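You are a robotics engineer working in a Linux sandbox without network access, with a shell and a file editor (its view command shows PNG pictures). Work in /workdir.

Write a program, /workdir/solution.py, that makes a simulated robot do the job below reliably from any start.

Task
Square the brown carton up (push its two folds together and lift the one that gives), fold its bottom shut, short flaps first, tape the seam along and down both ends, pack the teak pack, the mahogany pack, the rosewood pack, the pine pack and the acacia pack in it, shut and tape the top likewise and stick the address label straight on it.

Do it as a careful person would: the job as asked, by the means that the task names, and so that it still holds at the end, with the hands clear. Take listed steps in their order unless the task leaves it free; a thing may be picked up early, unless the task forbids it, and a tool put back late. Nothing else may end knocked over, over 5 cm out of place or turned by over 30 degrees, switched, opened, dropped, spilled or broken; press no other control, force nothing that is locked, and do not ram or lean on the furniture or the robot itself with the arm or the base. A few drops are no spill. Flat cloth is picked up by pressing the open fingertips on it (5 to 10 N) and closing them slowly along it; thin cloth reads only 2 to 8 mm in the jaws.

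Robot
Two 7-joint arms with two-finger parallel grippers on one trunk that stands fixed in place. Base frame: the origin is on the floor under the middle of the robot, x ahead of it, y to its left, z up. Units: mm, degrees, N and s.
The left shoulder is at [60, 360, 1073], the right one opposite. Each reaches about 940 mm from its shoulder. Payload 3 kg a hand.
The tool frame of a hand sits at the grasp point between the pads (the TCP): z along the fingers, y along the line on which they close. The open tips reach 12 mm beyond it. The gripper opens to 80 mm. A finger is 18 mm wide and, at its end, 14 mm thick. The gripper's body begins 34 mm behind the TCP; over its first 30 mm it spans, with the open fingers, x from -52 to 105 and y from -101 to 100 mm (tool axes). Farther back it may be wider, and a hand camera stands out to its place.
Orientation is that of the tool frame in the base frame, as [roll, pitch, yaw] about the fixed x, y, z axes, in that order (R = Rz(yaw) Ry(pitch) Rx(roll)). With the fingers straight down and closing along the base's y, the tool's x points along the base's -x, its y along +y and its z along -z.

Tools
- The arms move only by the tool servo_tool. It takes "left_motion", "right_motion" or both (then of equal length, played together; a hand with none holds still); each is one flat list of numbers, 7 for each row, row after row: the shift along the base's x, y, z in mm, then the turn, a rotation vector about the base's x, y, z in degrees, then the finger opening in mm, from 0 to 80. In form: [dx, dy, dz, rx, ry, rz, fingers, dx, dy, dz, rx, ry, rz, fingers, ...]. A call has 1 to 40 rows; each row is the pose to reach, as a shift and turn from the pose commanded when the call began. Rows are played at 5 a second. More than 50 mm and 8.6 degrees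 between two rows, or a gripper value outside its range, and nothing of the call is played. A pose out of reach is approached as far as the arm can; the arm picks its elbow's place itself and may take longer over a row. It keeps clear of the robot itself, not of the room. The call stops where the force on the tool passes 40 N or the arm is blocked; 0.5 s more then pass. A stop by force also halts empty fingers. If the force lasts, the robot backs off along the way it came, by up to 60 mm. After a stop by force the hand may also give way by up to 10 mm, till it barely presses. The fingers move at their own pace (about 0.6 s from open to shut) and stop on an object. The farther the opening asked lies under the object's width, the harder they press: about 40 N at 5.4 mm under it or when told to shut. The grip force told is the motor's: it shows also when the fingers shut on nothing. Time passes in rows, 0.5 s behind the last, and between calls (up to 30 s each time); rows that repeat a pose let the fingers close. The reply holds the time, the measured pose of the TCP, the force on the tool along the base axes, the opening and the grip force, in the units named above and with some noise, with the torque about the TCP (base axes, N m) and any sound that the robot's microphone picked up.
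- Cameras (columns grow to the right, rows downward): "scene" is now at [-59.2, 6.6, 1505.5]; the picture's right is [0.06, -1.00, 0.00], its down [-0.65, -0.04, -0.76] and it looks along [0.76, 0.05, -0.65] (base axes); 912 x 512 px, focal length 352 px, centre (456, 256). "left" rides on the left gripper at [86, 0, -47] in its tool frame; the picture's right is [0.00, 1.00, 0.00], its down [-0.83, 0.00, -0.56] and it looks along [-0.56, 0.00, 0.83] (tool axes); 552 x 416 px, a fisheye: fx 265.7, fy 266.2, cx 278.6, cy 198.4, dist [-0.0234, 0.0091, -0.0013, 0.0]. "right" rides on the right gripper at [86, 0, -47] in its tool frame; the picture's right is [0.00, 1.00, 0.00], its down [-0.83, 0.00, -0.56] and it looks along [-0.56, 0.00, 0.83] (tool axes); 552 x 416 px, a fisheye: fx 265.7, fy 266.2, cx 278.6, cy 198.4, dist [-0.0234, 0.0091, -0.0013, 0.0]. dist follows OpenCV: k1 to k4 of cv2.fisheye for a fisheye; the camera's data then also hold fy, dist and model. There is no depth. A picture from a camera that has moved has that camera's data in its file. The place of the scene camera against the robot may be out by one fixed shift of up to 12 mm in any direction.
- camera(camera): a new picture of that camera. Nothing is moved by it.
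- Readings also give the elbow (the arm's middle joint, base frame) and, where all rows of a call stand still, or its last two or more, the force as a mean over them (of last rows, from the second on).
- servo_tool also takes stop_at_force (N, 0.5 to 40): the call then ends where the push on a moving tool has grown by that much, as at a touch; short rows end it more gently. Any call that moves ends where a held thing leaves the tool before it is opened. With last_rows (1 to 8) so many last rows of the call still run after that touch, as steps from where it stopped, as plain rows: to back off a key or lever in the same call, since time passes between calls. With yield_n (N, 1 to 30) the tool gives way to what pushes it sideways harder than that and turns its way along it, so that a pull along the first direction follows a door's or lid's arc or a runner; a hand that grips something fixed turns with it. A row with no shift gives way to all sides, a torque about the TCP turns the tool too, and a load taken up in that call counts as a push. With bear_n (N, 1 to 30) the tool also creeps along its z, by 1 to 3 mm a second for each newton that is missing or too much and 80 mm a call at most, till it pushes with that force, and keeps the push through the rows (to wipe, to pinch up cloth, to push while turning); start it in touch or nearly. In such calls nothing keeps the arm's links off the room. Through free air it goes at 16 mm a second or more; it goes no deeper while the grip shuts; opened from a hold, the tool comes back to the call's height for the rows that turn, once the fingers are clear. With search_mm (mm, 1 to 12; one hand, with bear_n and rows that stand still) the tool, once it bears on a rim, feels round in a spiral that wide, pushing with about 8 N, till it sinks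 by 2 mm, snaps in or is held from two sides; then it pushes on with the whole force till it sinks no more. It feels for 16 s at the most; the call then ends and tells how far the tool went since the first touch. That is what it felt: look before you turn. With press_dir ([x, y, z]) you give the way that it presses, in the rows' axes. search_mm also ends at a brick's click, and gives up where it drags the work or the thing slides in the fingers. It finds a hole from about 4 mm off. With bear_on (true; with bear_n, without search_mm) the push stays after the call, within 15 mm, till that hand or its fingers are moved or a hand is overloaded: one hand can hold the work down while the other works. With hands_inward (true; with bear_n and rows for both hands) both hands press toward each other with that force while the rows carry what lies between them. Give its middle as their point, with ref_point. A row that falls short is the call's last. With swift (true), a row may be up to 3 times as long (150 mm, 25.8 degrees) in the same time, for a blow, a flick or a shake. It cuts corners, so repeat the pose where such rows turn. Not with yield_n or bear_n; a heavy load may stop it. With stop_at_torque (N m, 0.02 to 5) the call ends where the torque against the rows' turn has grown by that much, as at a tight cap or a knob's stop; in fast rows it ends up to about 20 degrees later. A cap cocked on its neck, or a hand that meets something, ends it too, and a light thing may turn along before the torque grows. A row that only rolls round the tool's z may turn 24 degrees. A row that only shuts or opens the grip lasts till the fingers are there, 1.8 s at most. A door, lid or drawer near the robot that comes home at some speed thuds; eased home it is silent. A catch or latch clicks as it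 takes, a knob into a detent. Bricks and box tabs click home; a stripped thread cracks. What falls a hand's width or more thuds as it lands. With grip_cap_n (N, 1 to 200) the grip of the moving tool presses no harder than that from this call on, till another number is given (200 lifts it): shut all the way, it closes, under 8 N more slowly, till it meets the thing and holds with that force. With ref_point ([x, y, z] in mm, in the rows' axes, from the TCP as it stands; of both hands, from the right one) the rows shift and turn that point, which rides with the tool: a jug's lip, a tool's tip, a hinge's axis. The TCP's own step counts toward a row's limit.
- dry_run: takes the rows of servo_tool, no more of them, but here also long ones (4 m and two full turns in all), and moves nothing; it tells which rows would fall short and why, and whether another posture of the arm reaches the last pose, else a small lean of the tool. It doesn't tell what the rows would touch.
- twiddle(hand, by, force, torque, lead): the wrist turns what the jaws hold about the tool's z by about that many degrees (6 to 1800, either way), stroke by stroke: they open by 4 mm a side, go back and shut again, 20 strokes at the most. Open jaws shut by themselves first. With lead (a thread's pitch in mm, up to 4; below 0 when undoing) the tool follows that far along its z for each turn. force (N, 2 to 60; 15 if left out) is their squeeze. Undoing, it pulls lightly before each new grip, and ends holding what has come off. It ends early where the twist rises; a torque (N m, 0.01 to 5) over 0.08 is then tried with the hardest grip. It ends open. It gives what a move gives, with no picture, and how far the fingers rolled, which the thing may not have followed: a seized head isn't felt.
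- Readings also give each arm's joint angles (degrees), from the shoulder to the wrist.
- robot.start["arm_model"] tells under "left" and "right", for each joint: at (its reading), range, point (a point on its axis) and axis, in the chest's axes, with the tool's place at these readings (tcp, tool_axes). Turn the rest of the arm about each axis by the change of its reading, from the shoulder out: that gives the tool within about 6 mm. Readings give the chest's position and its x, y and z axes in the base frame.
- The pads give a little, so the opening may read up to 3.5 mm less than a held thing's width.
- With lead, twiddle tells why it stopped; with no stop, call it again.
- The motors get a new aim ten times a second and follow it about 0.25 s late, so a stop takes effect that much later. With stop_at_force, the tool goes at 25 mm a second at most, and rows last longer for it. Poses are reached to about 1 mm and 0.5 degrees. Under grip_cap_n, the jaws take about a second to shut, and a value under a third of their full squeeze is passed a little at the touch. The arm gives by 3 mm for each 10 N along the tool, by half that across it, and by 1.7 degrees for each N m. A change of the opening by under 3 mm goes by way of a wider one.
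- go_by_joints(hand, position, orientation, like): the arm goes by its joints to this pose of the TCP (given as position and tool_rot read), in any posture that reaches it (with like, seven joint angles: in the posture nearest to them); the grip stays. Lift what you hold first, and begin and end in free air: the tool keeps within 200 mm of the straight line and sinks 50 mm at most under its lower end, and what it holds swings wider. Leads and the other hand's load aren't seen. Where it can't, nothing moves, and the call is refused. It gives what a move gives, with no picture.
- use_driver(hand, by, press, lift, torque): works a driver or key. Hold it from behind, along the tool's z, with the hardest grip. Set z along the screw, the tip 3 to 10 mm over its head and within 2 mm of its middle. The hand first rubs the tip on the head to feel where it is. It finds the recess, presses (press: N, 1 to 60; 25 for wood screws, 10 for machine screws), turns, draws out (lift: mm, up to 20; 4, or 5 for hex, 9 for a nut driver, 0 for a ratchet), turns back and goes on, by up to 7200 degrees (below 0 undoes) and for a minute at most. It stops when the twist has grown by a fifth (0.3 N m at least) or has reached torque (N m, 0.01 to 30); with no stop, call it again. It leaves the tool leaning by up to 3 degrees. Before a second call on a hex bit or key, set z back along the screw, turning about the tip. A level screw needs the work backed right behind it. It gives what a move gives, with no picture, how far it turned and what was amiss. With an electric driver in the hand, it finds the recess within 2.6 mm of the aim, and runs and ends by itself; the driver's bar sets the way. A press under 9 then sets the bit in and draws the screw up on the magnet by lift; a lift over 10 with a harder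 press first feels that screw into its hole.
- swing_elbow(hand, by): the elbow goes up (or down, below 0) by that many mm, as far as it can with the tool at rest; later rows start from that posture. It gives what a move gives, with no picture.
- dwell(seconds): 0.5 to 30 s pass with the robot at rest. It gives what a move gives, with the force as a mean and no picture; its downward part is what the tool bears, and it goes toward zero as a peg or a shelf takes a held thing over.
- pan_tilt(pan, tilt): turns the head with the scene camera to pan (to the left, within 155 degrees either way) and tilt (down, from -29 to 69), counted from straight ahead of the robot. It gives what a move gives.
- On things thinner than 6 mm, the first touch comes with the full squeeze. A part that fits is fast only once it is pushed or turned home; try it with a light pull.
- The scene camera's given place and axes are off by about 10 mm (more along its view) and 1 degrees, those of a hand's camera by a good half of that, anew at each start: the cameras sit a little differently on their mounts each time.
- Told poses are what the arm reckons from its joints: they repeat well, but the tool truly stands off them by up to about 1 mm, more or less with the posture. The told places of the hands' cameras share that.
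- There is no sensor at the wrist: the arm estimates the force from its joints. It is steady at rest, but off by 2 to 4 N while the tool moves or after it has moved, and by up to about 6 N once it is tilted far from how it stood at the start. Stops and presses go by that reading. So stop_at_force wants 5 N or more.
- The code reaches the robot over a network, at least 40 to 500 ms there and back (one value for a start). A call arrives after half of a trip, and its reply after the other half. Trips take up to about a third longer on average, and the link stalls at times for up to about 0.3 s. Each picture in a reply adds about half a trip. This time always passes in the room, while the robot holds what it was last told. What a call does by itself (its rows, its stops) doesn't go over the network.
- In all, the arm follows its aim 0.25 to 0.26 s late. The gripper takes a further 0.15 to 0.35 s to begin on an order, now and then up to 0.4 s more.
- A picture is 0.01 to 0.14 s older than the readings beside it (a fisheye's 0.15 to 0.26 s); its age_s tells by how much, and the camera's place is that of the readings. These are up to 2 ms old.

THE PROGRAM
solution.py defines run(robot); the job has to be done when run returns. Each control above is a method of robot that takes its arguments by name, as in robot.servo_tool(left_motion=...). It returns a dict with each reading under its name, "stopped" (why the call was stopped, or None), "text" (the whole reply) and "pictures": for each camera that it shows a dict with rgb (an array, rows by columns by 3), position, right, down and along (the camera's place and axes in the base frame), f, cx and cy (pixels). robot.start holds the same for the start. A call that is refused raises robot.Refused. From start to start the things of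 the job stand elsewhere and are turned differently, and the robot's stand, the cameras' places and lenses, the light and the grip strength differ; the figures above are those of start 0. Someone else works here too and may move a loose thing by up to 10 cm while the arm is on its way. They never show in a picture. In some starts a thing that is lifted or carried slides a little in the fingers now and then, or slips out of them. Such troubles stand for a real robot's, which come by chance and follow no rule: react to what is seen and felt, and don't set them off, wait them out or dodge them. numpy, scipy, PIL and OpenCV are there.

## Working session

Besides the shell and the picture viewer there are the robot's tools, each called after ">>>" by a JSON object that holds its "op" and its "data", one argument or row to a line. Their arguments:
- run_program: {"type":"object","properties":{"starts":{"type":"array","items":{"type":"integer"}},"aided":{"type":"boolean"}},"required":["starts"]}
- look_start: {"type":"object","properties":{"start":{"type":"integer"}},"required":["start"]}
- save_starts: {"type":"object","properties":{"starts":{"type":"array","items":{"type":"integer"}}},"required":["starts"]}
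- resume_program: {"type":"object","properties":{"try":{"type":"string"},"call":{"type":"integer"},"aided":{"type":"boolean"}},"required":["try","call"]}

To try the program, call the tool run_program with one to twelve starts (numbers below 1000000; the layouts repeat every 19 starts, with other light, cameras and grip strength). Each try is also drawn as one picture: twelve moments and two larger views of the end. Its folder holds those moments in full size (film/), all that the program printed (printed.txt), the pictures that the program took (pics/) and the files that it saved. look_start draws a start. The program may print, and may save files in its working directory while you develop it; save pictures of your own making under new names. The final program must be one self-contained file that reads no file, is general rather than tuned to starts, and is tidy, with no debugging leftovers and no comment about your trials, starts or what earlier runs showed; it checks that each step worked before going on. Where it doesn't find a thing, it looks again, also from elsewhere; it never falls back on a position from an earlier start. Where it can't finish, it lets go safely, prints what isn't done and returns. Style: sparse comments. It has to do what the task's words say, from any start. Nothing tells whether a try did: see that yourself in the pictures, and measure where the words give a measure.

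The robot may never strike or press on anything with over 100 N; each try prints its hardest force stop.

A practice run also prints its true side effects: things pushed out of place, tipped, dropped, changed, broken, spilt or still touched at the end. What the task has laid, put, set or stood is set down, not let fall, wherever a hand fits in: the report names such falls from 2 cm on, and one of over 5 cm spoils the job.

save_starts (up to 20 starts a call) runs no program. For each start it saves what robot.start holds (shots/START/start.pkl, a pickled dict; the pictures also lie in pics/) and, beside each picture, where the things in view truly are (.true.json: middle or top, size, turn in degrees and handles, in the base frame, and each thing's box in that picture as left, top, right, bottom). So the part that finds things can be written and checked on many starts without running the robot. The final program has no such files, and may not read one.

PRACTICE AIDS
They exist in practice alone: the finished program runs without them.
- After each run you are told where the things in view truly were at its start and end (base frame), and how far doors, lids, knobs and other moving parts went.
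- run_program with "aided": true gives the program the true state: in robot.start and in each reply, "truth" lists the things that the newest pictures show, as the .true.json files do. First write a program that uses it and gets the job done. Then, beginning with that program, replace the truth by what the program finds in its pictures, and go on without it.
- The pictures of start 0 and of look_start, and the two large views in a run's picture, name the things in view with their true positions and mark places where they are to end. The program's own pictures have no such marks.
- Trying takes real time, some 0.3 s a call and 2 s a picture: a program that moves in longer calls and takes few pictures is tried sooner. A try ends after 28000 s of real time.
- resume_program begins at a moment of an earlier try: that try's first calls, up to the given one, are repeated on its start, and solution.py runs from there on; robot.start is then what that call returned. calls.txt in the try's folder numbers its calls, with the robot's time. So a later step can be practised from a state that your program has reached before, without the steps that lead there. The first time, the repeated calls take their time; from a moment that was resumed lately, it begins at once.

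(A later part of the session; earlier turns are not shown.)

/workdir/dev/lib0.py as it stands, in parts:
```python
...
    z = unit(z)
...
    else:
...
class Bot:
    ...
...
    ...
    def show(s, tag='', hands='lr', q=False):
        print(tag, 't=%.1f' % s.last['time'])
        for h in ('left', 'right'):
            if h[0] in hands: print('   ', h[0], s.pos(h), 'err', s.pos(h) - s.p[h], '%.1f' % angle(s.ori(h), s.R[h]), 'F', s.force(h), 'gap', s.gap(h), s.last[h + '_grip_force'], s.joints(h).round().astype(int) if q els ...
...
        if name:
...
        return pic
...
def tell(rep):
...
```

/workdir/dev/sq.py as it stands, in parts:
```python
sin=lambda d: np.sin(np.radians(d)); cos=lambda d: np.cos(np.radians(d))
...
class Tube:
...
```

```bash
cd /workdir/dev; cat lib0.py; cat sq.py; cat e6.py; cat tools.py
```

```text
import numpy as np, cv2, pickle, json
from scipy.spatial.transform import Rotation as Rot, Slerp
np.set_printoptions(precision=1, suppress=True, linewidth=200)
A = lambda *v: np.array(v, float)
def unit(v):
    v = np.asarray(v, float); return v / np.linalg.norm(v)
def rot(axis, deg):
    return Rot.from_rotvec(unit(axis) * np.radians(deg)).as_matrix()
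def frame(z, y=None, x=None):
    z = unit(z)
    if y is not None:
        y = np.asarray(y, float); y = unit(y - z * (y @ z)); x = np.cross(y, z)
    else:
        x = np.asarray(x, float); x = unit(x - z * (x @ z)); y = np.cross(z, x)
    return np.column_stack([x, y, z])
X, Y, Z = np.eye(3)
DOWN = frame(-Z, y=Y)
def rpy(R):
    return Rot.from_matrix(R).as_euler('xyz', degrees=True)
def angle(Ra, Rb):
    return np.degrees(Rot.from_matrix(Rb @ Ra.T).magnitude())

class Bot:
    def __init__(s, robot):
        s.r = robot; s.last = robot.start; s.p = {}; s.R = {}; s.g = {}; s.n = 0
        for h in ('left', 'right'):
            s.sync(h); s.g[h] = float(np.clip(s.last[h + '_finger_gap'], 0, 80))
            if s.last[h + '_grip_force'] > 8: s.g[h] = 0.
    def pos(s, h): return np.array(s.last[h + '_position'], float)
    def ori(s, h): return Rot.from_euler('xyz', s.last[h + '_tool_rot'], degrees=True).as_matrix()
    def force(s, h): return np.array(s.last[h + '_contact_force'], float)
    def gap(s, h): return s.last[h + '_finger_gap']
    def joints(s, h): return np.array(s.last[h + '_joint angles'], float)
    def sync(s, h): s.p[h] = s.pos(h); s.R[h] = s.ori(h)
    def take(s, rep):
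        s.last = {**s.last, **rep}; return rep
    def play(s, paths, **kw):
        n = max(len(v) for v in paths.values())
        paths = {h: list(v) + [v[-1]] * (n - len(v)) for h, v in paths.items()}
        for i in range(0, n, 40):
            args = {}
            for h, v in paths.items():
                rows = []
                for p, R, g in v[i:i + 40]:
                    rows += list(p - s.p[h]) + list(Rot.from_matrix(R @ s.R[h].T).as_rotvec(degrees=True)) + [g]
                args[h + '_motion'] = [float(x) for x in rows]
            rep = s.take(s.r.servo_tool(**args, **kw))
            for h, v in paths.items():
                s.p[h], s.R[h], s.g[h] = v[i:i + 40][-1]
                if rep['stopped'] or 'bear_n' in kw or 'yield_n' in kw: s.sync(h)
            if rep['stopped']:
                print('  stopped:', rep['stopped']); return rep
            off = [h for h in paths if np.linalg.norm(s.pos(h) - s.p[h]) > 30 or angle(s.ori(h), s.R[h]) > 8]
            if off:
                print('  fell short', off, rep['text'][-300:])
                for h in paths: s.sync(h)
                rep['stopped'] = 'short'; return rep
        return rep
    def seg(s, a, b, n):
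        sl = Slerp([0, 1], Rot.from_matrix([a[1], b[1]]))
        return [(a[0] + (b[0] - a[0]) * t, sl(t).as_matrix(), b[2]) for t in np.arange(1, n + 1) / n]
    def go(s, left=None, right=None, step=40., turn=8., hold=0, **kw):
        way = {h: (w if isinstance(w, list) else [w]) for h, w in (('left', left), ('right', right)) if w is not None}
        cur = {h: (s.p[h], s.R[h], s.g[h]) for h in way}; paths = {h: [] for h in way}
        for k in range(max(len(w) for w in way.values())):
            nxt = {}
            for h, w in way.items():
                t = tuple(w[min(k, len(w) - 1)]) + (None, None)
                nxt[h] = tuple(c if v is None else v for v, c in zip(t[:3], cur[h]))
            n = max(max(1, int(np.ceil(max(np.linalg.norm(nxt[h][0] - cur[h][0]) / step, angle(cur[h][1], nxt[h][1]) / turn) - 1e-6))) for h in way)
            for h in way: paths[h] += s.seg(cur[h], nxt[h], n)
            cur = nxt
        for h in way: paths[h] += [paths[h][-1]] * hold
        return s.play(paths, **kw)
    def mv(s, h, p=None, R=None, g=None, **kw):
        return s.go(**{h: (p, R, g)}, **kw)
    def show(s, tag='', hands='lr', q=False):
        print(tag, 't=%.1f' % s.last['time'])
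        for h in ('left', 'right'):
            if h[0] in hands: print('   ', h[0], s.pos(h), 'err', s.pos(h) - s.p[h], '%.1f' % angle(s.ori(h), s.R[h]), 'F', s.force(h), 'gap', s.gap(h), s.last[h + '_grip_force'], s.joints(h).round().astype(int) if q else '')
        t = [l for l in s.last['text'].split('\n') if ':' not in l or l.split(':')[0] not in s.last or 'sound' in l]
        if t: print('    ', t)
    def snap(s, cam, name=None):
        rep = s.take(s.r.camera(camera=cam)); pic = rep['pictures'][cam]
        if name:
            pickle.dump({**pic, 'truth': rep.get('truth')}, open(name + '.pkl', 'wb'))
            cv2.imwrite(name + '.png', pic['rgb'][:, :, ::-1])
        return pic
    def look(s, h, eye, at, up=Z):
        along = unit(at - eye); right = unit(np.cross(along, up)); down = np.cross(along, right)
        C = np.column_stack([right, down, along])
        Ct = np.column_stack([A(0, 1, 0), A(-.8269, 0, -.5623), A(-.5623, 0, .8269)])
        R = C @ Ct.T
        return eye - R @ A(86, 0, -47), R

class Cam:
    def __init__(s, pic):
        s.rgb = pic['rgb']; s.o = np.array(pic['position'], float)
        s.R = np.column_stack([pic['right'], pic['down'], pic['along']])
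        s.f = A(pic['f'], pic.get('fy', pic['f'])); s.c = A(pic['cx'], pic['cy'])
        s.k = np.array(pic['dist']) if pic.get('model') == 'fisheye' else None
    def bend(s, t):
        return t * (1 + sum(k * t ** (2 * i + 2) for i, k in enumerate(s.k)))
    def px(s, P):
        q = (np.asarray(P, float) - s.o) @ s.R
        if s.k is None: return q[..., :2] / np.maximum(q[..., 2:], 1e-6) * s.f + s.c
        r = np.linalg.norm(q[..., :2], axis=-1, keepdims=True) + 1e-9
        return q[..., :2] / r * s.bend(np.arctan2(r, q[..., 2:])) * s.f + s.c
    def ray(s, uv):
        m = (np.asarray(uv, float) - s.c) / s.f
        r = np.linalg.norm(m, axis=-1, keepdims=True) + 1e-9
        if s.k is None: t = np.arctan(r)
        else:
            t = r.copy()
            for _ in range(8): t += r - s.bend(t)
        return np.concatenate([m / r * np.sin(t), np.cos(t)], -1) @ s.R.T
    def on(s, uv, p, n=Z):
        d = s.ray(uv); return s.o + d * (((p - s.o) @ n) / (d @ n))[..., None]
    def flat(s, o, u, v, ur, vr, res=1.):
        a, b = np.meshgrid(np.arange(ur[0], ur[1], res), np.arange(vr[0], vr[1], res))
        m = s.px(o + a[..., None] * u + b[..., None] * v).astype(np.float32)
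        return cv2.remap(s.rgb, m[..., 0], m[..., 1], cv2.INTER_LINEAR)

def tell(rep):
    out = []
    for t in rep.get('truth') or []:
        n = t['name'].replace('brown carton', 'C')
        if 'now' in t: out.append('%s %.0f' % (n[2:].replace(' flap', '').replace('bottom', 'B').replace('top', 'T'), t['now']))
        elif n == 'C': out.append('C %s yaw %s tilt %s' % (t['centre'], t['yaw'], t['tilt']))
        elif n == 'C inside': out.append('in %s %s' % (t['top'], t['yaw']))
        elif 'gun' in n: out.append('gun %s %s %s' % (t['centre'], t['yaw'], t['tilt']))
    print('    T:', '; '.join(sorted(out)))
sin=lambda d: np.sin(np.radians(d)); cos=lambda d: np.cos(np.radians(d))
lerp=np.interp
def up(p,d): return (p[0]+Z*d,)+tuple(p[1:])
class Tube:
    def __init__(s,o,yaw):
        s.o=o; s.f=rot(Z,yaw)@X; s.e=rot(Z,yaw)@Y
    def side(s,sg,a,z,t,g,df=0):
        R=frame(-Z*cos(t)-sg*s.e*sin(t),x=sg*s.e)
        return (s.o+s.e*a+s.f*df+Z*z-R@A(-9,0,12),R,g)
    def cradle(s,c,z,ph,th,pre,dn):
        e=s.e*cos(ph)+Z*sin(ph); n=Z*cos(ph)-s.e*sin(ph)
        R=frame(-n*cos(12)+e*sin(12),x=-s.f)
        de=-3.5*sin(th)+(9-3.5*cos(th))*.21 if th<78 else 9*cos(th)/sin(th)-3.5/sin(th)
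        return (s.o+s.e*c+Z*z+e*(de+pre)-n*(9+dn)-R@A(0,-30,12),R,60)
def pass1(b,T,top=60):
    def st(t,pre):
        s=170*(cos(2)-cos(t))*.7
        tl=lerp(t,[40,60],[5,18])
        return T.side(1,120+3.5*sin(t)-s-pre,1+18*sin(tl),tl,60), T.side(-1,-120-170*cos(t)-s+pre-1.5,170*sin(t)-1,-12,30,-8)
    l,r=st(2,-6)
    b.go(left=[up(l,150),up(l,20)],right=[up(r,150),up(r,20)])
    b.go(left=l,right=r,step=8)
    pre=lambda t: lerp(t,[4,10,22],[16,9,3])
    l,r=st(2,16); b.go(left=l,right=r,step=4,hold=2); b.show('squeeze')
    S=[st(t,pre(t)) for t in (3,4,5,6,7,8,10,12,14)]
    b.go(left=[s[0] for s in S],right=[s[1] for s in S],hold=1); b.show(14); b.snap('left'); tell(b.last)
    S=[st(t,pre(t)) for t in np.arange(17,top+.1,3)]
    b.go(left=[s[0] for s in S],right=[s[1] for s in S],hold=1); b.show(top); b.snap('left'); tell(b.last)
    S=[st(t,lerp(t,[10,30],[-6,0])) for t in np.arange(top-4,9,-4)]
    b.go(left=[s[0] for s in S]+[S[-1][0]],right=[s[1] for s in S]+[(S[-1][1][0]-T.e*4+Z*60,)]); b.snap('left'); tell(b.last)
def pass2(b,T,g0,top):
    def st(g,pre=None,dn=None):
        if pre is None: pre=lerp(g,[12,25,80,92],[7,3,2.5,1])
        if dn is None: dn=lerp(g,[75,88,110,130],[1,7,5,3])
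        bb=-120-170*(cos(g0)-cos(min(g,75)))
        ph=lerp(g,[25,75,88,100],[0,12,12,0]); th=g+ph
        pl=lerp(g,[25,75,88],[0,12,12])
        t=max(5+pl,min(g,88)-40)
        l=T.side(1,bb+240*cos(pl)+3.5*sin(th)-pre+4*sin(t)*-1,2.6+240*sin(pl),t,60)
        return l,T.cradle(bb-170*cos(g),3.5+170*sin(g),ph,th,pre,dn)
    l,r=st(g0,-6,-3)
    b.go(left=[up(l,20),l],right=[up(r,70),up(r,20),r],step=25)
    for G in (np.arange(g0,50,3),np.arange(52,77,3),np.arange(79,89,3)):
        S=[st(g) for g in G]
        rep=b.go(left=[s[0] for s in S],right=[s[1] for s in S],hold=1); b.show(G[-1]); b.snap('scene','p%d'%G[-1]); tell(b.last)
        if rep['stopped']: return
    l=S[-1][0]
    b.go(left=[(l[0]-Z*15,),(l[0]-Z*20+T.e*8,),(l[0]-Z*15+T.e*25,),(l[0]+Z*30+T.e*50,),(l[0]+Z*100+T.e*150,)],right=[st(90)[1],st(93)[1],st(96)[1],st(100)[1],st(100)[1]],step=12); b.show('over'); b.snap('scene','q'); tell(b.last)
    return st
def over(b,st,a,top):
    b.go(right=[st(g)[1] for g in np.arange(a,top+.1,2.5)],hold=2); b.show(top,'r'); b.snap('right'); tell(b.last)
    b.go(right=[st(g,-2,-2)[1] for g in np.arange(top,69,-5)]+[up(st(70,-8,-2)[1],50)]); b.snap('right'); tell(b.last)
def true(b,n): return next(t for t in b.last['truth'] if t['name']==n)
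def run(robot):
    b=Bot(robot)
    pass1(b,Tube(A(659,54,740),5))
    c=true(b,'brown carton'); g0=true(b,'brown carton left wall')['now']
    st=pass2(b,Tube(A(*c['centre'][:2],740),c['yaw']+90),g0,120)
    if st: over(b,st,100,120); b.snap('scene','r')
import sys; sys.path.insert(0,'/workdir/dev')
from lib0 import *
def load(f):
    if f.endswith('.pkl'): d=pickle.load(open(f,'rb'))
    else:
        d=json.load(open(f[:-4]+'.json')); d['rgb']=cv2.imread(f)[:,:,::-1].copy()
    c=Cam(d); c.truth=d.get('truth'); return c
def grid(cam,o,u,v,ur,vr,res=.5,step=20,gamma=1):
    im=cam.flat(o,u,v,ur,vr,res).copy()
    im=(255*(im/255.)**gamma).astype(np.uint8)
    ov=im.copy()
    for a in range(int(np.ceil(ur[0]/step))*step,int(ur[1]),step):
        x=int(round((a-ur[0])/res)); cv2.line(ov,(x,0),(x,im.shape[0]),(0,255,255),1)
    for b in range(int(np.ceil(vr[0]/step))*step,int(vr[1]),step):
        y=int(round((b-vr[0])/res)); cv2.line(ov,(0,y),(im.shape[1],y),(0,255,255),1)
    im=cv2.addWeighted(im,.75,ov,.25,0)
    for a in range(int(np.ceil(ur[0]/step))*step,int(ur[1]),step):
        x=int(round((a-ur[0])/res)); cv2.putText(im,str(a),(x-10,10),0,.33,(255,255,0),1)
    for b in range(int(np.ceil(vr[0]/step))*step,int(vr[1]),step):
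        y=int(round((b-vr[0])/res)); cv2.putText(im,str(b),(0,y+3),0,.33,(255,255,0),1)
    return im
def save(ims,cols=None,f='/workdir/pics/m.png'):
    if not isinstance(ims,list): ims=[ims]
    cols=cols or len(ims); h=max(i.shape[0] for i in ims); w=max(i.shape[1] for i in ims)
    W=np.zeros((h*((len(ims)+cols-1)//cols),w*cols,3),np.uint8)
    for k,i in enumerate(ims): W[(k//cols)*h:(k//cols)*h+i.shape[0],(k%cols)*w:(k%cols)*w+i.shape[1]]=i
    cv2.imwrite(f,W[:,:,::-1])
```

View /workdir/runs/012_start10/film.png

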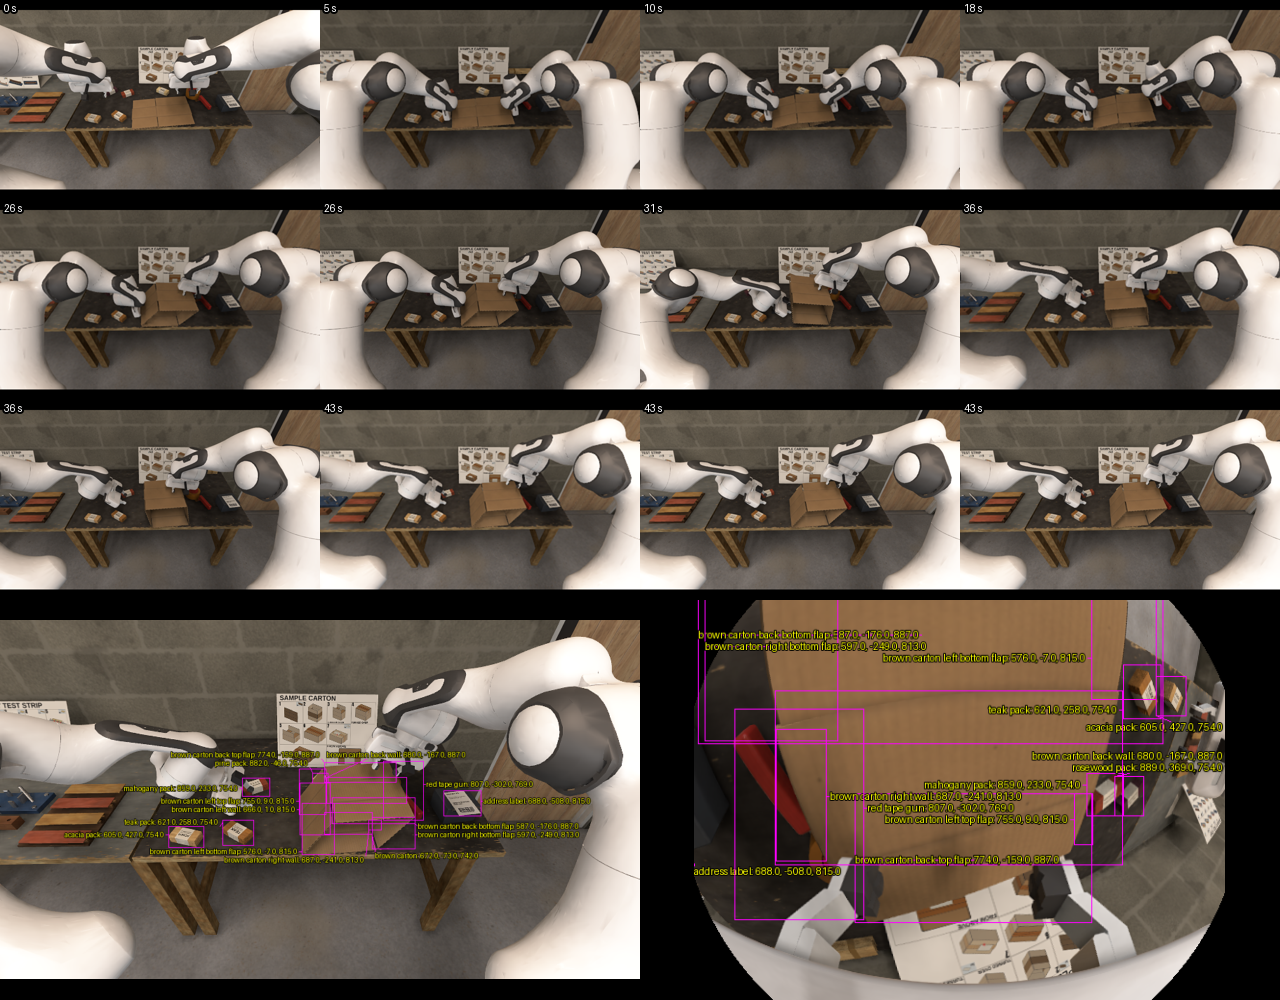

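```bash
cd /workdir; cat runs/012_start10/calls.txt | cut -c1-150; cat runs/012_start10/printed.txt; ls runs/012_start10 runs/012_start10/film; ls shots/10 shots/10/pics; cat shots/10/pics/*scene.true.json | head -c 6000
```

```text
1 4.0 s servo_tool
2 5.3 s servo_tool
3 7.5 s servo_tool
4 10.2 s servo_tool
5 10.4 s camera
6 14.4 s servo_tool
7 14.6 s camera
8 18.2 s servo_tool
9 18.4 s camera
10 22.1 s servo_tool
11 25.6 s servo_tool
12 25.8 s camera
13 28.6 s servo_tool
14 28.8 s camera
15 30.6 s servo_tool
16 30.8 s camera
17 35.8 s servo_tool
18 36.0 s camera
19 39.0 s servo_tool
20 39.2 s camera
21 42.6 s servo_tool
22 42.7 s camera
23 43.0 s camera
squeeze t=7.5
    l [649.4 182.4 753.3] err [ 0.3 14.7 -0.4] 1.0 F [-4.5 28.   3.8] gap 60.1 0.0 
    r [ 677.4 -242.9  758.4] err [  1.8 -15.6  -0.1] 0.8 F [  1.6 -29.2   3.8] gap 29.9 0.1 
14 t=10.2
    l [649.1 180.2 753. ] err [ 0.6  6.3 -0.7] 0.5 F [-2.5 12.2  3.7] gap 60.1 0.1 
    r [ 676.9 -240.5  793.9] err [ 0.7 -5.7  0.2] 0.4 F [ -1.  -11.4   2. ] gap 29.9 0.1 
    T: C [661.0, 51.0, 742.0] yaw -85.0 tilt 0; back B 0; back wall 166; front B 0; front T 0; in [616.0, 48.0, 828.0] -85.0; left B 0; left T 0; left wall 14; right B -0
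60 t=14.4
    l [652.7 129.9 754.6] err [ 0.2  1.7 -0.5] 0.3 F [0.2 3.3 1.4] gap 60.1 0.1 
    r [ 675.8 -217.2  900.3] err [ 1.2 -1.5  2. ] 0.3 F [-0.4 -3.7  3.8] gap 30.2 0.4 
    T: C [665.0, -2.0, 744.0] yaw -85.0 tilt 1; back B 0; back wall 119; front B 0; front T 0; in [621.0, -7.0, 831.0] -85.0; left B 0; left T 0; left wall 61; right B -0
    T: C [661.0, 46.0, 742.0] yaw -85.0 tilt 0; back B 0; back wall 167; front B 0; front T 0; in [617.0, 42.0, 828.0] -85.0; left B 0; left T 0; left wall 13; right B -0
48.8 t=25.6
    l [654.7 122.2 775.9] err [ 0.3  1.1 -0.7] 0.1 F [ 0.5  3.5 -0.1] gap 60.1 0.1 
    r [ 684.2 -214.1  883.8] err [ 0.7 -2.6  1.6] 0.3 F [-1.7 -4.5  3.9] gap 61.1 2.8 
    T: C [666.0, -8.0, 754.0] yaw -85.0 tilt 6; back B 0; back T 0; back wall 126; in [623.0, -20.0, 840.0] -85.0; left B 0; left T 0; left wall 54; right B -0; right wall 54
76 t=28.6
    l [661.1  52.5 797.2] err [0.6 0.6 0.3] 0.1 F [ 1.3  2.3 -0.7] gap 60.1 0.0 
    r [ 684.7 -212.9  923.5] err [ 1.1 -1.   2.3] 0.2 F [-1.7 -3.   5.6] gap 61.4 3.0 
    T: C [673.0, -78.0, 767.0] yaw -85.0 tilt 12; back B 0; back T 0; back wall 91; in [630.0, -100.0, 852.0] -85.0; left B 0; left T 0; left wall 89; right B -0; right wall 89
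88 t=30.6
    l [660.2  53.1 793.3] err [-0.2  0.2 -0.5] 0.1 F [ 0.3  2.6 -1. ] gap 60.1 0.7 
    r [ 681.8 -178.8  927. ] err [ 1.2 -0.2  6.8] 0.4 F [-4.  -3.8 13.5] gap 62.4 5.4 
    T: C [673.0, -79.0, 766.0] yaw -85.0 tilt 12; back B 0; back T 0; back wall 79; in [630.0, -101.0, 851.0] -85.0; left B 0; left T 0; left wall 101; right B -0; right wall 101
over t=35.8
    l [646.4 201.4 894.1] err [-0.9 -0.9  0.3] 0.1 F [ 0.3 -2.   1.6] gap 60.1 0.0 
    r [ 678.2 -141.7  919.3] err [0.7 1.1 5.3] 0.8 F [-3.2 -0.7 12. ] gap 60.6 0.8 
    T: C [673.0, -75.0, 742.0] yaw -85.0 tilt 0; back B 0; back T 0; back wall 79; in [628.0, -79.0, 828.0] -85.0; left B 0; left T 0; left wall 101; right B -0; right wall 101
120 t=39.0
    r [673.2 -89.8 898.3] err [0.2 1.8 2.6] 0.4 F [0.5 3.  7.9] gap 61.1 2.9 
    T: C [673.0, -75.0, 742.0] yaw -85.0 tilt 0; back B 0; back T 0; back wall 59; front B 0; left B 0; left T 0; left wall 121; right B -0; right T -0; right wall 121
    T: C [672.0, -73.0, 742.0] yaw -85.0 tilt 0; back B 0; back T 0; back wall 123; gun [807.0, -302.0, 769.0] 20.0 0; left B 0; left T 0; left wall 57; right B -0; right wall 57
runs/012_start10:
calls.txt
film
film.png
p48.pkl
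p48.png
p76.pkl
p76.png
p88.pkl
p88.png
pics
printed.txt
q.pkl
q.png
r.pkl
r.png
solution.py

runs/012_start10/film:
00_0s.png
01_5s.png
02_10s.png
03_18s.png
04_26s.png
05_26s.png
06_31s.png
07_36s.png
08_36s.png
09_43s.png
10_43s.png
11_43s.png
shots/10:
pics
start.pkl

shots/10/pics:
000_left.json
000_left.png
000_left.true.json
000_right.json
000_right.png
000_right.true.json
000_scene.json
000_scene.png
000_scene.true.json
{"time_s": 0.0, "things": [{"name": "brown carton", "centre": [659.0, 54.0, 742.0], "size": [240.0, 101.0, 4.0], "yaw": -85.0, "tilt": 0, "foot_top_z": [740.0, 743.0]}, {"name": "teak pack", "centre": [621.0, 258.0, 754.0], "size": [96.0, 46.0, 28.0], "yaw": 57.0, "tilt": 0, "foot_top_z": [740.0, 768.0], "box": [317, 285, 361, 321]}, {"name": "brown carton inside", "top": [615.0, 50.0, 828.0], "size": [228.0, 158.0], "yaw": -85.0}, {"name": "mahogany pack", "centre": [859.0, 233.0, 754.0], "size": [96.0, 46.0, 28.0], "yaw": 117.0, "tilt": 0, "foot_top_z": [740.0, 768.0], "box": [344, 225, 384, 251]}, {"name": "rosewood pack", "centre": [889.0, 369.0, 754.0], "size": [96.0, 46.0, 28.0], "yaw": 131.0, "tilt": 0, "foot_top_z": [740.0, 768.0], "box": [303, 218, 337, 247]}, {"name": "pine pack", "centre": [882.0, -46.0, 754.0], "size": [96.0, 46.0, 28.0], "yaw": 58.0, "tilt": 0, "foot_top_z": [740.0, 768.0], "box": [445, 218, 482, 245]}, {"name": "acacia pack", "centre": [605.0, 427.0, 754.0], "size": [96.0, 46.0, 28.0], "yaw": 75.0, "tilt": 0, "foot_top_z": [740.0, 768.0], "box": [240, 294, 290, 324]}, {"name": "address label", "centre": [688.0, -508.0, 815.0], "size": [76.0, 114.0, 0.0], "yaw": -82.0, "tilt": 0, "foot_top_z": [814.0, 816.0], "box": [632, 243, 685, 279]}, {"name": "brown carton back bottom flap", "centre": [580.0, -123.0, 752.0], "handles":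 [[548.0, -165.0, 752.0]], "moves": "turns", "axis": [0.08, -1.0, 0.0], "pivot": [623.0, -120.0, 752.0], "now": 0.0, "shut_open": [90.0, 0.0], "box": [449, 297, 556, 334]}, {"name": "brown carton right bottom flap", "centre": [587.0, -158.0, 745.0], "handles": [[550.0, -133.0, 744.0]], "moves": "turns", "axis": [-0.08, 1.0, -0.03], "pivot": [630.0, -154.0, 745.0], "now": -0.0, "shut_open": [90.0, 0.0], "box": [483, 327, 534, 333]}, {"name": "brown carton back wall", "centre": [673.0, -115.0, 752.0], "moves": "turns", "axis": [-1.0, -0.08, 0.0], "pivot": [683.0, -235.0, 750.0], "now": 178.0, "shut_open": [90.0, 0.0], "box": [444, 267, 548, 305]}, {"name": "brown carton back top flap", "centre": [767.0, -108.0, 752.0], "handles": [[801.0, -105.0, 752.0]], "moves": "turns", "axis": [-0.08, 1.0, 0.0], "pivot": [724.0, -111.0, 752.0], "now": 0.0, "shut_open": [90.0, 0.0], "box": [443, 246, 535, 274]}, {"name": "brown carton front bottom flap", "centre": [566.0, 46.0, 742.0], "handles": [[528.0, 82.0, 742.0]], "moves": "turns", "axis": [-0.08, 1.0, 0.0], "pivot": [609.0, 50.0, 742.0], "now": 0.0, "shut_open": [90.0, 0.0], "box": [376, 307, 481, 343]}, {"name": "brown carton left bottom flap", "centre": [567.0, 82.0, 749.0], "handles": [[534.0, 51.0, 750.0]], "moves": "turns", "axis": [0.08, -1.0, 0.03], "pivot": [610.0, 85.0, 749.0], "now": 0.0, "shut_open": [90.0, 0.0], "box": [376, 303, 450, 340]}, {"name": "brown carton left wall", "centre": [656.0, 89.0, 749.0], "moves": "turns", "axis": [-1.0, -0.08, 0.0], "pivot": [663.0, 4.0, 750.0], "now": 2.0, "shut_open": [90.0, 0.0], "box": [375, 275, 448, 311]}, {"name": "red tape gun", "centre": [807.0, -302.0, 769.0], "size": [307.0, 125.0, 58.0], "yaw": 20.0, "tilt": 0, "foot_top_z": [740.0, 798.0], "handles": [[725.0, -350.0, 769.0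]], "box": [529, 223, 603, 285]}]}
```

```bash
cd /workdir/dev; cat > e7.py <<'EOF'
def run(robot):
    b=Bot(robot)
    T=Tube(A(661,46,740),5); bb=-120-170*(cos(13)-cos(75))
    def st(g,pre=1,dn=3):
        R=frame(-Z*cos(12)+T.e*sin(12),x=-T.f)
        de=9*cos(g)/sin(g)-3.5/sin(g) if g<=120 else -9.2
        return (T.o+T.e*(bb-170*cos(g)+de+pre)+Z*(3.5+170*sin(g)-9-dn)-R@A(0,-30,12),R,60)
    for top in (145,155,165):
        b.go(right=[st(g) for g in np.arange(120,top+.1,2.5)],hold=2); b.show(top,'r'); b.snap('scene','o%d'%top); tell(b.last)
        b.go(right=[st(g,-2,-2) for g in np.arange(top,119,-5)]+[st(g,-3,-8) for g in np.arange(115,69,-5)]); b.snap('scene','r%d'%top); tell(b.last)
        b.r.dwell(seconds=3); b.snap('scene'); tell(b.last)
        if top<165: b.go(right=[st(g) for g in np.arange(72,119,3)])
EOF
cat lib0.py sq.py e7.py > ../solution.py
```

```text
(no output)
```

>>> {"op": "resume_program", "data": {
  "try": "012_start10",
  "call": 19,
  "aided": true
}}

```text
start 10: the program ran to its end; ended at 76 s after 20 calls; force stops 5, the hardest at 45 N; side effects: sample carton right is still touched; picture: runs/013_start10/film.png
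truly, at the start (base frame, mm): brown carton middle [659.0, 54.0, 742.0], turned -85.0 degrees; teak pack middle [621.0, 258.0, 754.0], turned 57.0 degrees; brown carton inside top [615.0, 50.0, 828.0], turned -85.0 degrees; mahogany pack middle [859.0, 233.0, 754.0], turned 117.0 degrees; rosewood pack middle [889.0, 369.0, 754.0], turned 131.0 degrees; pine pack middle [882.0, -46.0, 754.0], turned 58.0 degrees; acacia pack middle [605.0, 427.0, 754.0], turned 75.0 degrees; address label middle [688.0, -508.0, 815.0], turned -82.0 degrees; brown carton back bottom flap middle [580.0, -123.0, 752.0], turned to 0.0 degrees (shut 90.0, open 0.0); brown carton right bottom flap middle [587.0, -158.0, 745.0], turned to -0.0 degrees (shut 90.0, open 0.0); brown carton back wall middle [673.0, -115.0, 752.0], turned to 178.0 degrees (shut 90.0, open 0.0); brown carton back top flap middle [767.0, -108.0, 752.0], turned to 0.0 degrees (shut 90.0, open 0.0); brown carton front bottom flap middle [566.0, 46.0, 742.0], turned to 0.0 degrees (shut 90.0, open 0.0); brown carton left bottom flap middle [567.0, 82.0, 749.0], turned to 0.0 degrees (shut 90.0, open 0.0); brown carton left wall middle [656.0, 89.0, 749.0], turned to 2.0 degrees (shut 90.0, open 0.0); red tape gun middle [807.0, -302.0, 769.0], turned 20.0 degrees
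truly, at the end (base frame, mm): brown carton middle [661.0, -85.0, 742.0], turned -70.0 degrees; teak pack middle [621.0, 258.0, 754.0], turned 57.0 degrees; brown carton inside top [619.0, -100.0, 828.0], turned -70.0 degrees; mahogany pack middle [859.0, 233.0, 754.0], turned 117.0 degrees; rosewood pack middle [889.0, 369.0, 754.0], turned 131.0 degrees; pine pack middle [882.0, -46.0, 754.0], turned 58.0 degrees; acacia pack middle [605.0, 427.0, 754.0], turned 75.0 degrees; address label middle [688.0, -508.0, 815.0], turned -82.0 degrees; brown carton back wall middle [619.0, 28.0, 865.0], turned to 45.0 degrees (shut 90.0, open 0.0); brown carton back top flap middle [707.0, 61.0, 865.0], turned to 0.0 degrees (shut 90.0, open 0.0); brown carton right wall middle [682.0, -142.0, 805.0], turned to 135.0 degrees (shut 90.0, open 0.0); brown carton left top flap middle [682.0, 117.0, 802.0], turned to -0.0 degrees (shut 90.0, open 0.0); brown carton right top flap middle [766.0, -110.0, 804.0], turned to 1.4 degrees (shut 90.0, open 0.0); brown carton back bottom flap middle [531.0, -4.0, 865.0], turned to 0.0 degrees (shut 90.0, open 0.0); brown carton left wall middle [598.0, 86.0, 802.0], turned to 135.0 degrees (shut 90.0, open 0.0); brown carton front top flap middle [749.0, -52.0, 742.0], turned to 0.2 degrees (shut 90.0, open 0.0)
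truly, parts that move: brown carton back bottom flap turns from 90 (shut) to 0 (open) degrees: 0 at the start, 0 to 0 on the way, 0 at the end; brown carton right bottom flap turns from 90 (shut) to 0 (open) degrees: -0 at the start, -0 to -0 on the way, -0 at the end; brown carton back wall turns from 90 (shut) to 0 (open) degrees: 178 at the start, 45 to 178 on the way, 45 at the end; brown carton back top flap turns from 90 (shut) to 0 (open) degrees: 0 at the start, 0 to 0 on the way, 0 at the end; brown carton front bottom flap turns from 90 (shut) to 0 (open) degrees: 0 at the start, 0 to 0.1 on the way, 0.1 at the end; brown carton left bottom flap turns from 90 (shut) to 0 (open) degrees: 0 at the start, 0 to 0 on the way, -0 at the end; brown carton left wall turns from 90 (shut) to 0 (open) degrees: 2 at the start, 2 to 135 on the way, 135 at the end; brown carton left top flap turns from 90 (shut) to 0 (open) degrees: 0 at the start, 0 to 0 on the way, -0 at the end
 -0.6  7.8] gap 60.1 0.4 
    T: C [677.0, -65.0, 742.0] yaw -85.0 tilt 0; back B 0; back T 0; back wall 45; in [632.0, -69.0, 828.0] -85.0; left B 0; left wall 135; right B -0; right T -0; right wall 135
    T: C [671.0, -74.0, 742.0] yaw -85.0 tilt 0; back B 0; back T 0; back wall 100; in [627.0, -78.0, 829.0] -85.0; left B 0; left T 0; left wall 80; right B -0; right wall 80
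    T: C [671.0, -74.0, 742.0] yaw -85.0 tilt 0; back B 0; back T 0; back wall 100; in [627.0, -78.0, 829.0] -85.0; left B 0; left T 0; left wall 80; right B -0; right wall 80
  stopped: stopped in row 12 (right hand): the force on the tool passed its limit at 45 N (the readings are from after the stop); the commanded pose is now the measured one
155 t=57.1
    r [674.9 -45.  873.1] err [0. 0. 0.] 0.0 F [-0.2  0.9  5.6] gap 60.3 0.8 
    T: C [675.0, -58.0, 742.0] yaw -84.0 tilt 0; back B 0; back T 0; back wall 45; in [631.0, -62.0, 828.0] -84.0; left B 0; left wall 135; right B -0; right T -0; right wall 135
  stopped: stopped in row 3 (right hand): the force on the tool passed its limit at 45 N (the readings are from after the stop); the commanded pose is now the measured one
    T: C [678.0, -52.0, 742.0] yaw -84.0 tilt 0; back B 0; back T 0; back wall 45; in [633.0, -56.0, 828.0] -84.0; left B 0; left wall 135; right B -0; right T -0; right wall 135
    T: C [678.0, -52.0, 742.0] yaw -84.0 tilt 0; back B 0; back T 0; back wall 45; in [633.0, -56.0, 828.0] -84.0; left B -0; left wall 135; right B -0; right T -0; right wall 135
  stopped: stopped in row 10 (right hand): the force on the tool passed its limit at 44 N (the readings are from after the stop); the commanded pose is now the measured one
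165 t=70.1
    r [676.  -55.7 885.2] err [0. 0. 0.] 0.0 F [-0.8  1.7  5.3] gap 64.0 1.1 
    T: C [659.0, -91.0, 742.0] yaw -70.0 tilt 0; back B 0; back T 0; back wall 45; front T 0; in [617.0, -106.0, 828.0] -70.0; left T -0; left wall 135; right T 1; right wall 135
  stopped: stopped in row 2 (right hand): the force on the tool passed its limit at 45 N (the readings are from after the stop); the commanded pose is now the measured one
    T: C [660.0, -85.0, 742.0] yaw -70.0 tilt 0; back B 0; back T 0; back wall 45; front T 0; in [619.0, -100.0, 828.0] -70.0; left T -0; left wall 135; right T 1; right wall 135
    T: C [661.0, -85.0, 742.0] yaw -70.0 tilt 0; back B 0; back T 0; back wall 45; front T 0; in [619.0, -100.0, 828.0] -70.0; left T -0; left wall 135; right T 1; right wall 135
```

```bash
cd /workdir; cat runs/013_start10/printed.txt | head -12; cat runs/013_start10/calls.txt | tail -22
```

```text
  stopped: stopped in row 11 (right hand): the force on the tool passed its limit at 45 N (the readings are from after the stop); the commanded pose is now the measured one
145 t=41.8
    r [674.8 -50.1 873.7] err [0. 0. 0.] 0.0 F [-1.6 -0.6  7.8] gap 60.1 0.4 
    T: C [677.0, -65.0, 742.0] yaw -85.0 tilt 0; back B 0; back T 0; back wall 45; in [632.0, -69.0, 828.0] -85.0; left B 0; left wall 135; right B -0; right T -0; right wall 135
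    T: C [671.0, -74.0, 742.0] yaw -85.0 tilt 0; back B 0; back T 0; back wall 100; in [627.0, -78.0, 829.0] -85.0; left B 0; left T 0; left wall 80; right B -0; right wall 80
    T: C [671.0, -74.0, 742.0] yaw -85.0 tilt 0; back B 0; back T 0; back wall 100; in [627.0, -78.0, 829.0] -85.0; left B 0; left T 0; left wall 80; right B -0; right wall 80
  stopped: stopped in row 12 (right hand): the force on the tool passed its limit at 45 N (the readings are from after the stop); the commanded pose is now the measured one
155 t=57.1
    r [674.9 -45.  873.1] err [0. 0. 0.] 0.0 F [-0.2  0.9  5.6] gap 60.3 0.8 
    T: C [675.0, -58.0, 742.0] yaw -84.0 tilt 0; back B 0; back T 0; back wall 45; in [631.0, -62.0, 828.0] -84.0; left B 0; left wall 135; right B -0; right T -0; right wall 135
  stopped: stopped in row 3 (right hand): the force on the tool passed its limit at 45 N (the readings are from after the stop); the commanded pose is now the measured one
    T: C [678.0, -52.0, 742.0] yaw -84.0 tilt 0; back B 0; back T 0; back wall 45; in [633.0, -56.0, 828.0] -84.0; left B 0; left wall 135; right B -0; right T -0; right wall 135
18 36.0 s camera
19 39.0 s servo_tool
20 41.8 s servo_tool
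21 42.0 s camera
22 46.0 s servo_tool
23 46.2 s camera
24 50.0 s dwell
25 50.2 s camera
26 54.2 s servo_tool
27 57.1 s servo_tool
28 57.3 s camera
29 58.6 s servo_tool
30 58.7 s camera
31 62.5 s dwell
32 62.7 s camera
33 67.5 s servo_tool
34 70.1 s servo_tool
35 70.2 s camera
36 71.5 s servo_tool
37 71.7 s camera
38 75.5 s dwell
39 75.6 s camera
```

View /workdir/runs/013_start10/r145.png

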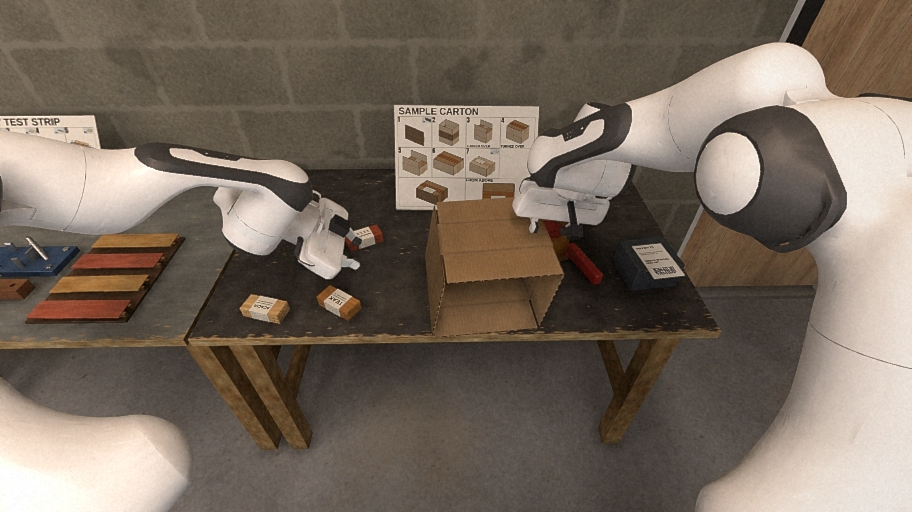

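```bash
cd /workdir; ls runs/002_start6 runs/003_start6 runs/004_start6 runs/005_start6 | head -100; cat dev/mont.py; cat dev/e2.py
```

```text
runs/002_start6:
pics

runs/003_start6:
calls.txt
film
film.png
pics
printed.txt
s0.pkl
s0.png
solution.py
v0.pkl
v0.png
v1.pkl
v1.png
v2.pkl
v2.png
v3.pkl
v3.png
v4.pkl
v4.png
v5.pkl
v5.png
v6.pkl
v6.png
v7.pkl
v7.png
v8.pkl
v8.png

runs/004_start6:
calls.txt
film
film.png
pics
printed.txt
solution.py
v0.pkl
v0.png
v1.pkl
v1.png
v10.pkl
v10.png
v11.pkl
v11.png
v2.pkl
v2.png
v3.pkl
v3.png
v4.pkl
v4.png
v5.pkl
v5.png
v6.pkl
v6.png
v7.pkl
v7.png
v8.pkl
v8.png
v9.pkl
v9.png

runs/005_start6:
calls.txt
film
film.png
h0.pkl
h0.png
h1.pkl
h1.png
h2.pkl
h2.png
h3.pkl
h3.png
h4.pkl
h4.png
h5.pkl
h5.png
pics
printed.txt
solution.py
import sys
from PIL import Image, ImageDraw
# usage: mont.py out cols scale rot files...
out,cols,sc,ro=sys.argv[1],int(sys.argv[2]),float(sys.argv[3]),int(sys.argv[4])
ims=[]
for f in sys.argv[5:]:
    crop=None
    if '@' in f: f,c=f.split('@'); crop=tuple(map(int,c.split(',')))
    im=Image.open(f).convert('RGB')
    if crop: im=im.crop(crop)
    if ro: im=im.rotate(ro,expand=True)
    im=im.resize((int(im.width*sc),int(im.height*sc)),Image.LANCZOS)
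    ImageDraw.Draw(im).text((4,4),f.split('/')[-1],fill=(255,255,0)); ims.append(im)
w=max(i.width for i in ims);h=max(i.height for i in ims)
W=Image.new('RGB',(w*cols,h*((len(ims)+cols-1)//cols)))
for k,i in enumerate(ims): W.paste(i,((k%cols)*w,(k//cols)*h))
W.save(out)
def run(robot):
    b = Bot(robot)
    P=A(550,-50,1000)
    p,R=b.look('left',A(550,220,1040),A(550,-50,1040),up=-Z)
    b.go(left=(p,R), right=(P,DOWN,80)); b.show(); b.snap('left','h0')
    b.mv('right',P,rot(Z,90)@DOWN,0);  b.show(); b.snap('left','h1')
    b.mv('right',P,rot(Z,-90)@DOWN,80);  b.show(); b.snap('left','h2')
    p,R=b.look('left',A(550,90,1000),A(550,-50,1010),up=-Z)
    b.go(left=(p+A(0,60,0),R)); b.snap('left','h3')
    b.mv('right',P,rot(Z,-90)@DOWN,0,hold=3);  b.show(); b.snap('left','h4'); b.snap('right','h5')
```

```bash
cd /workdir; python3 dev/mont.py pics/m.png 4 0.75 180 runs/004_start6/v{0,1,2,3,4,5,6,7,8,9,10,11}.png
```

```text
(no output)
```

View /workdir/pics/m.png

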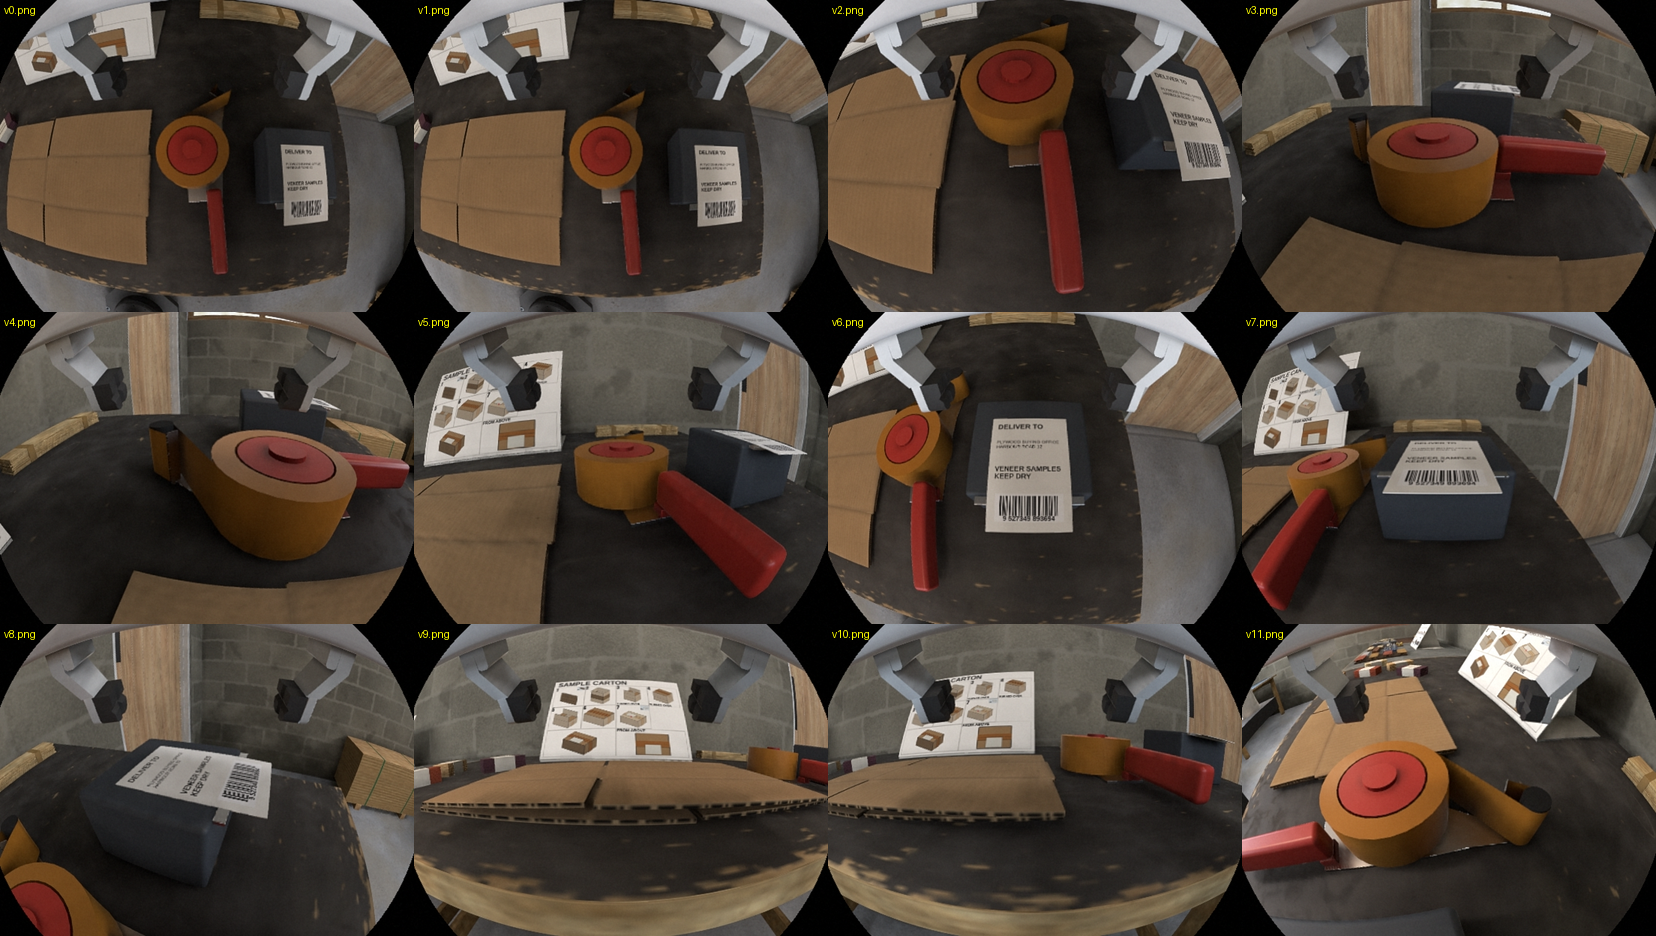

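```bash
cd /workdir; python3 dev/mont.py pics/m.png 2 4 180 runs/004_start6/v4.png@230,130,400,300 runs/004_start6/v11.png@100,90,270,260 runs/004_start6/v3.png@300,170,470,340 runs/004_start6/v0.png@200,190,370,360
```

```text
(no output)
```

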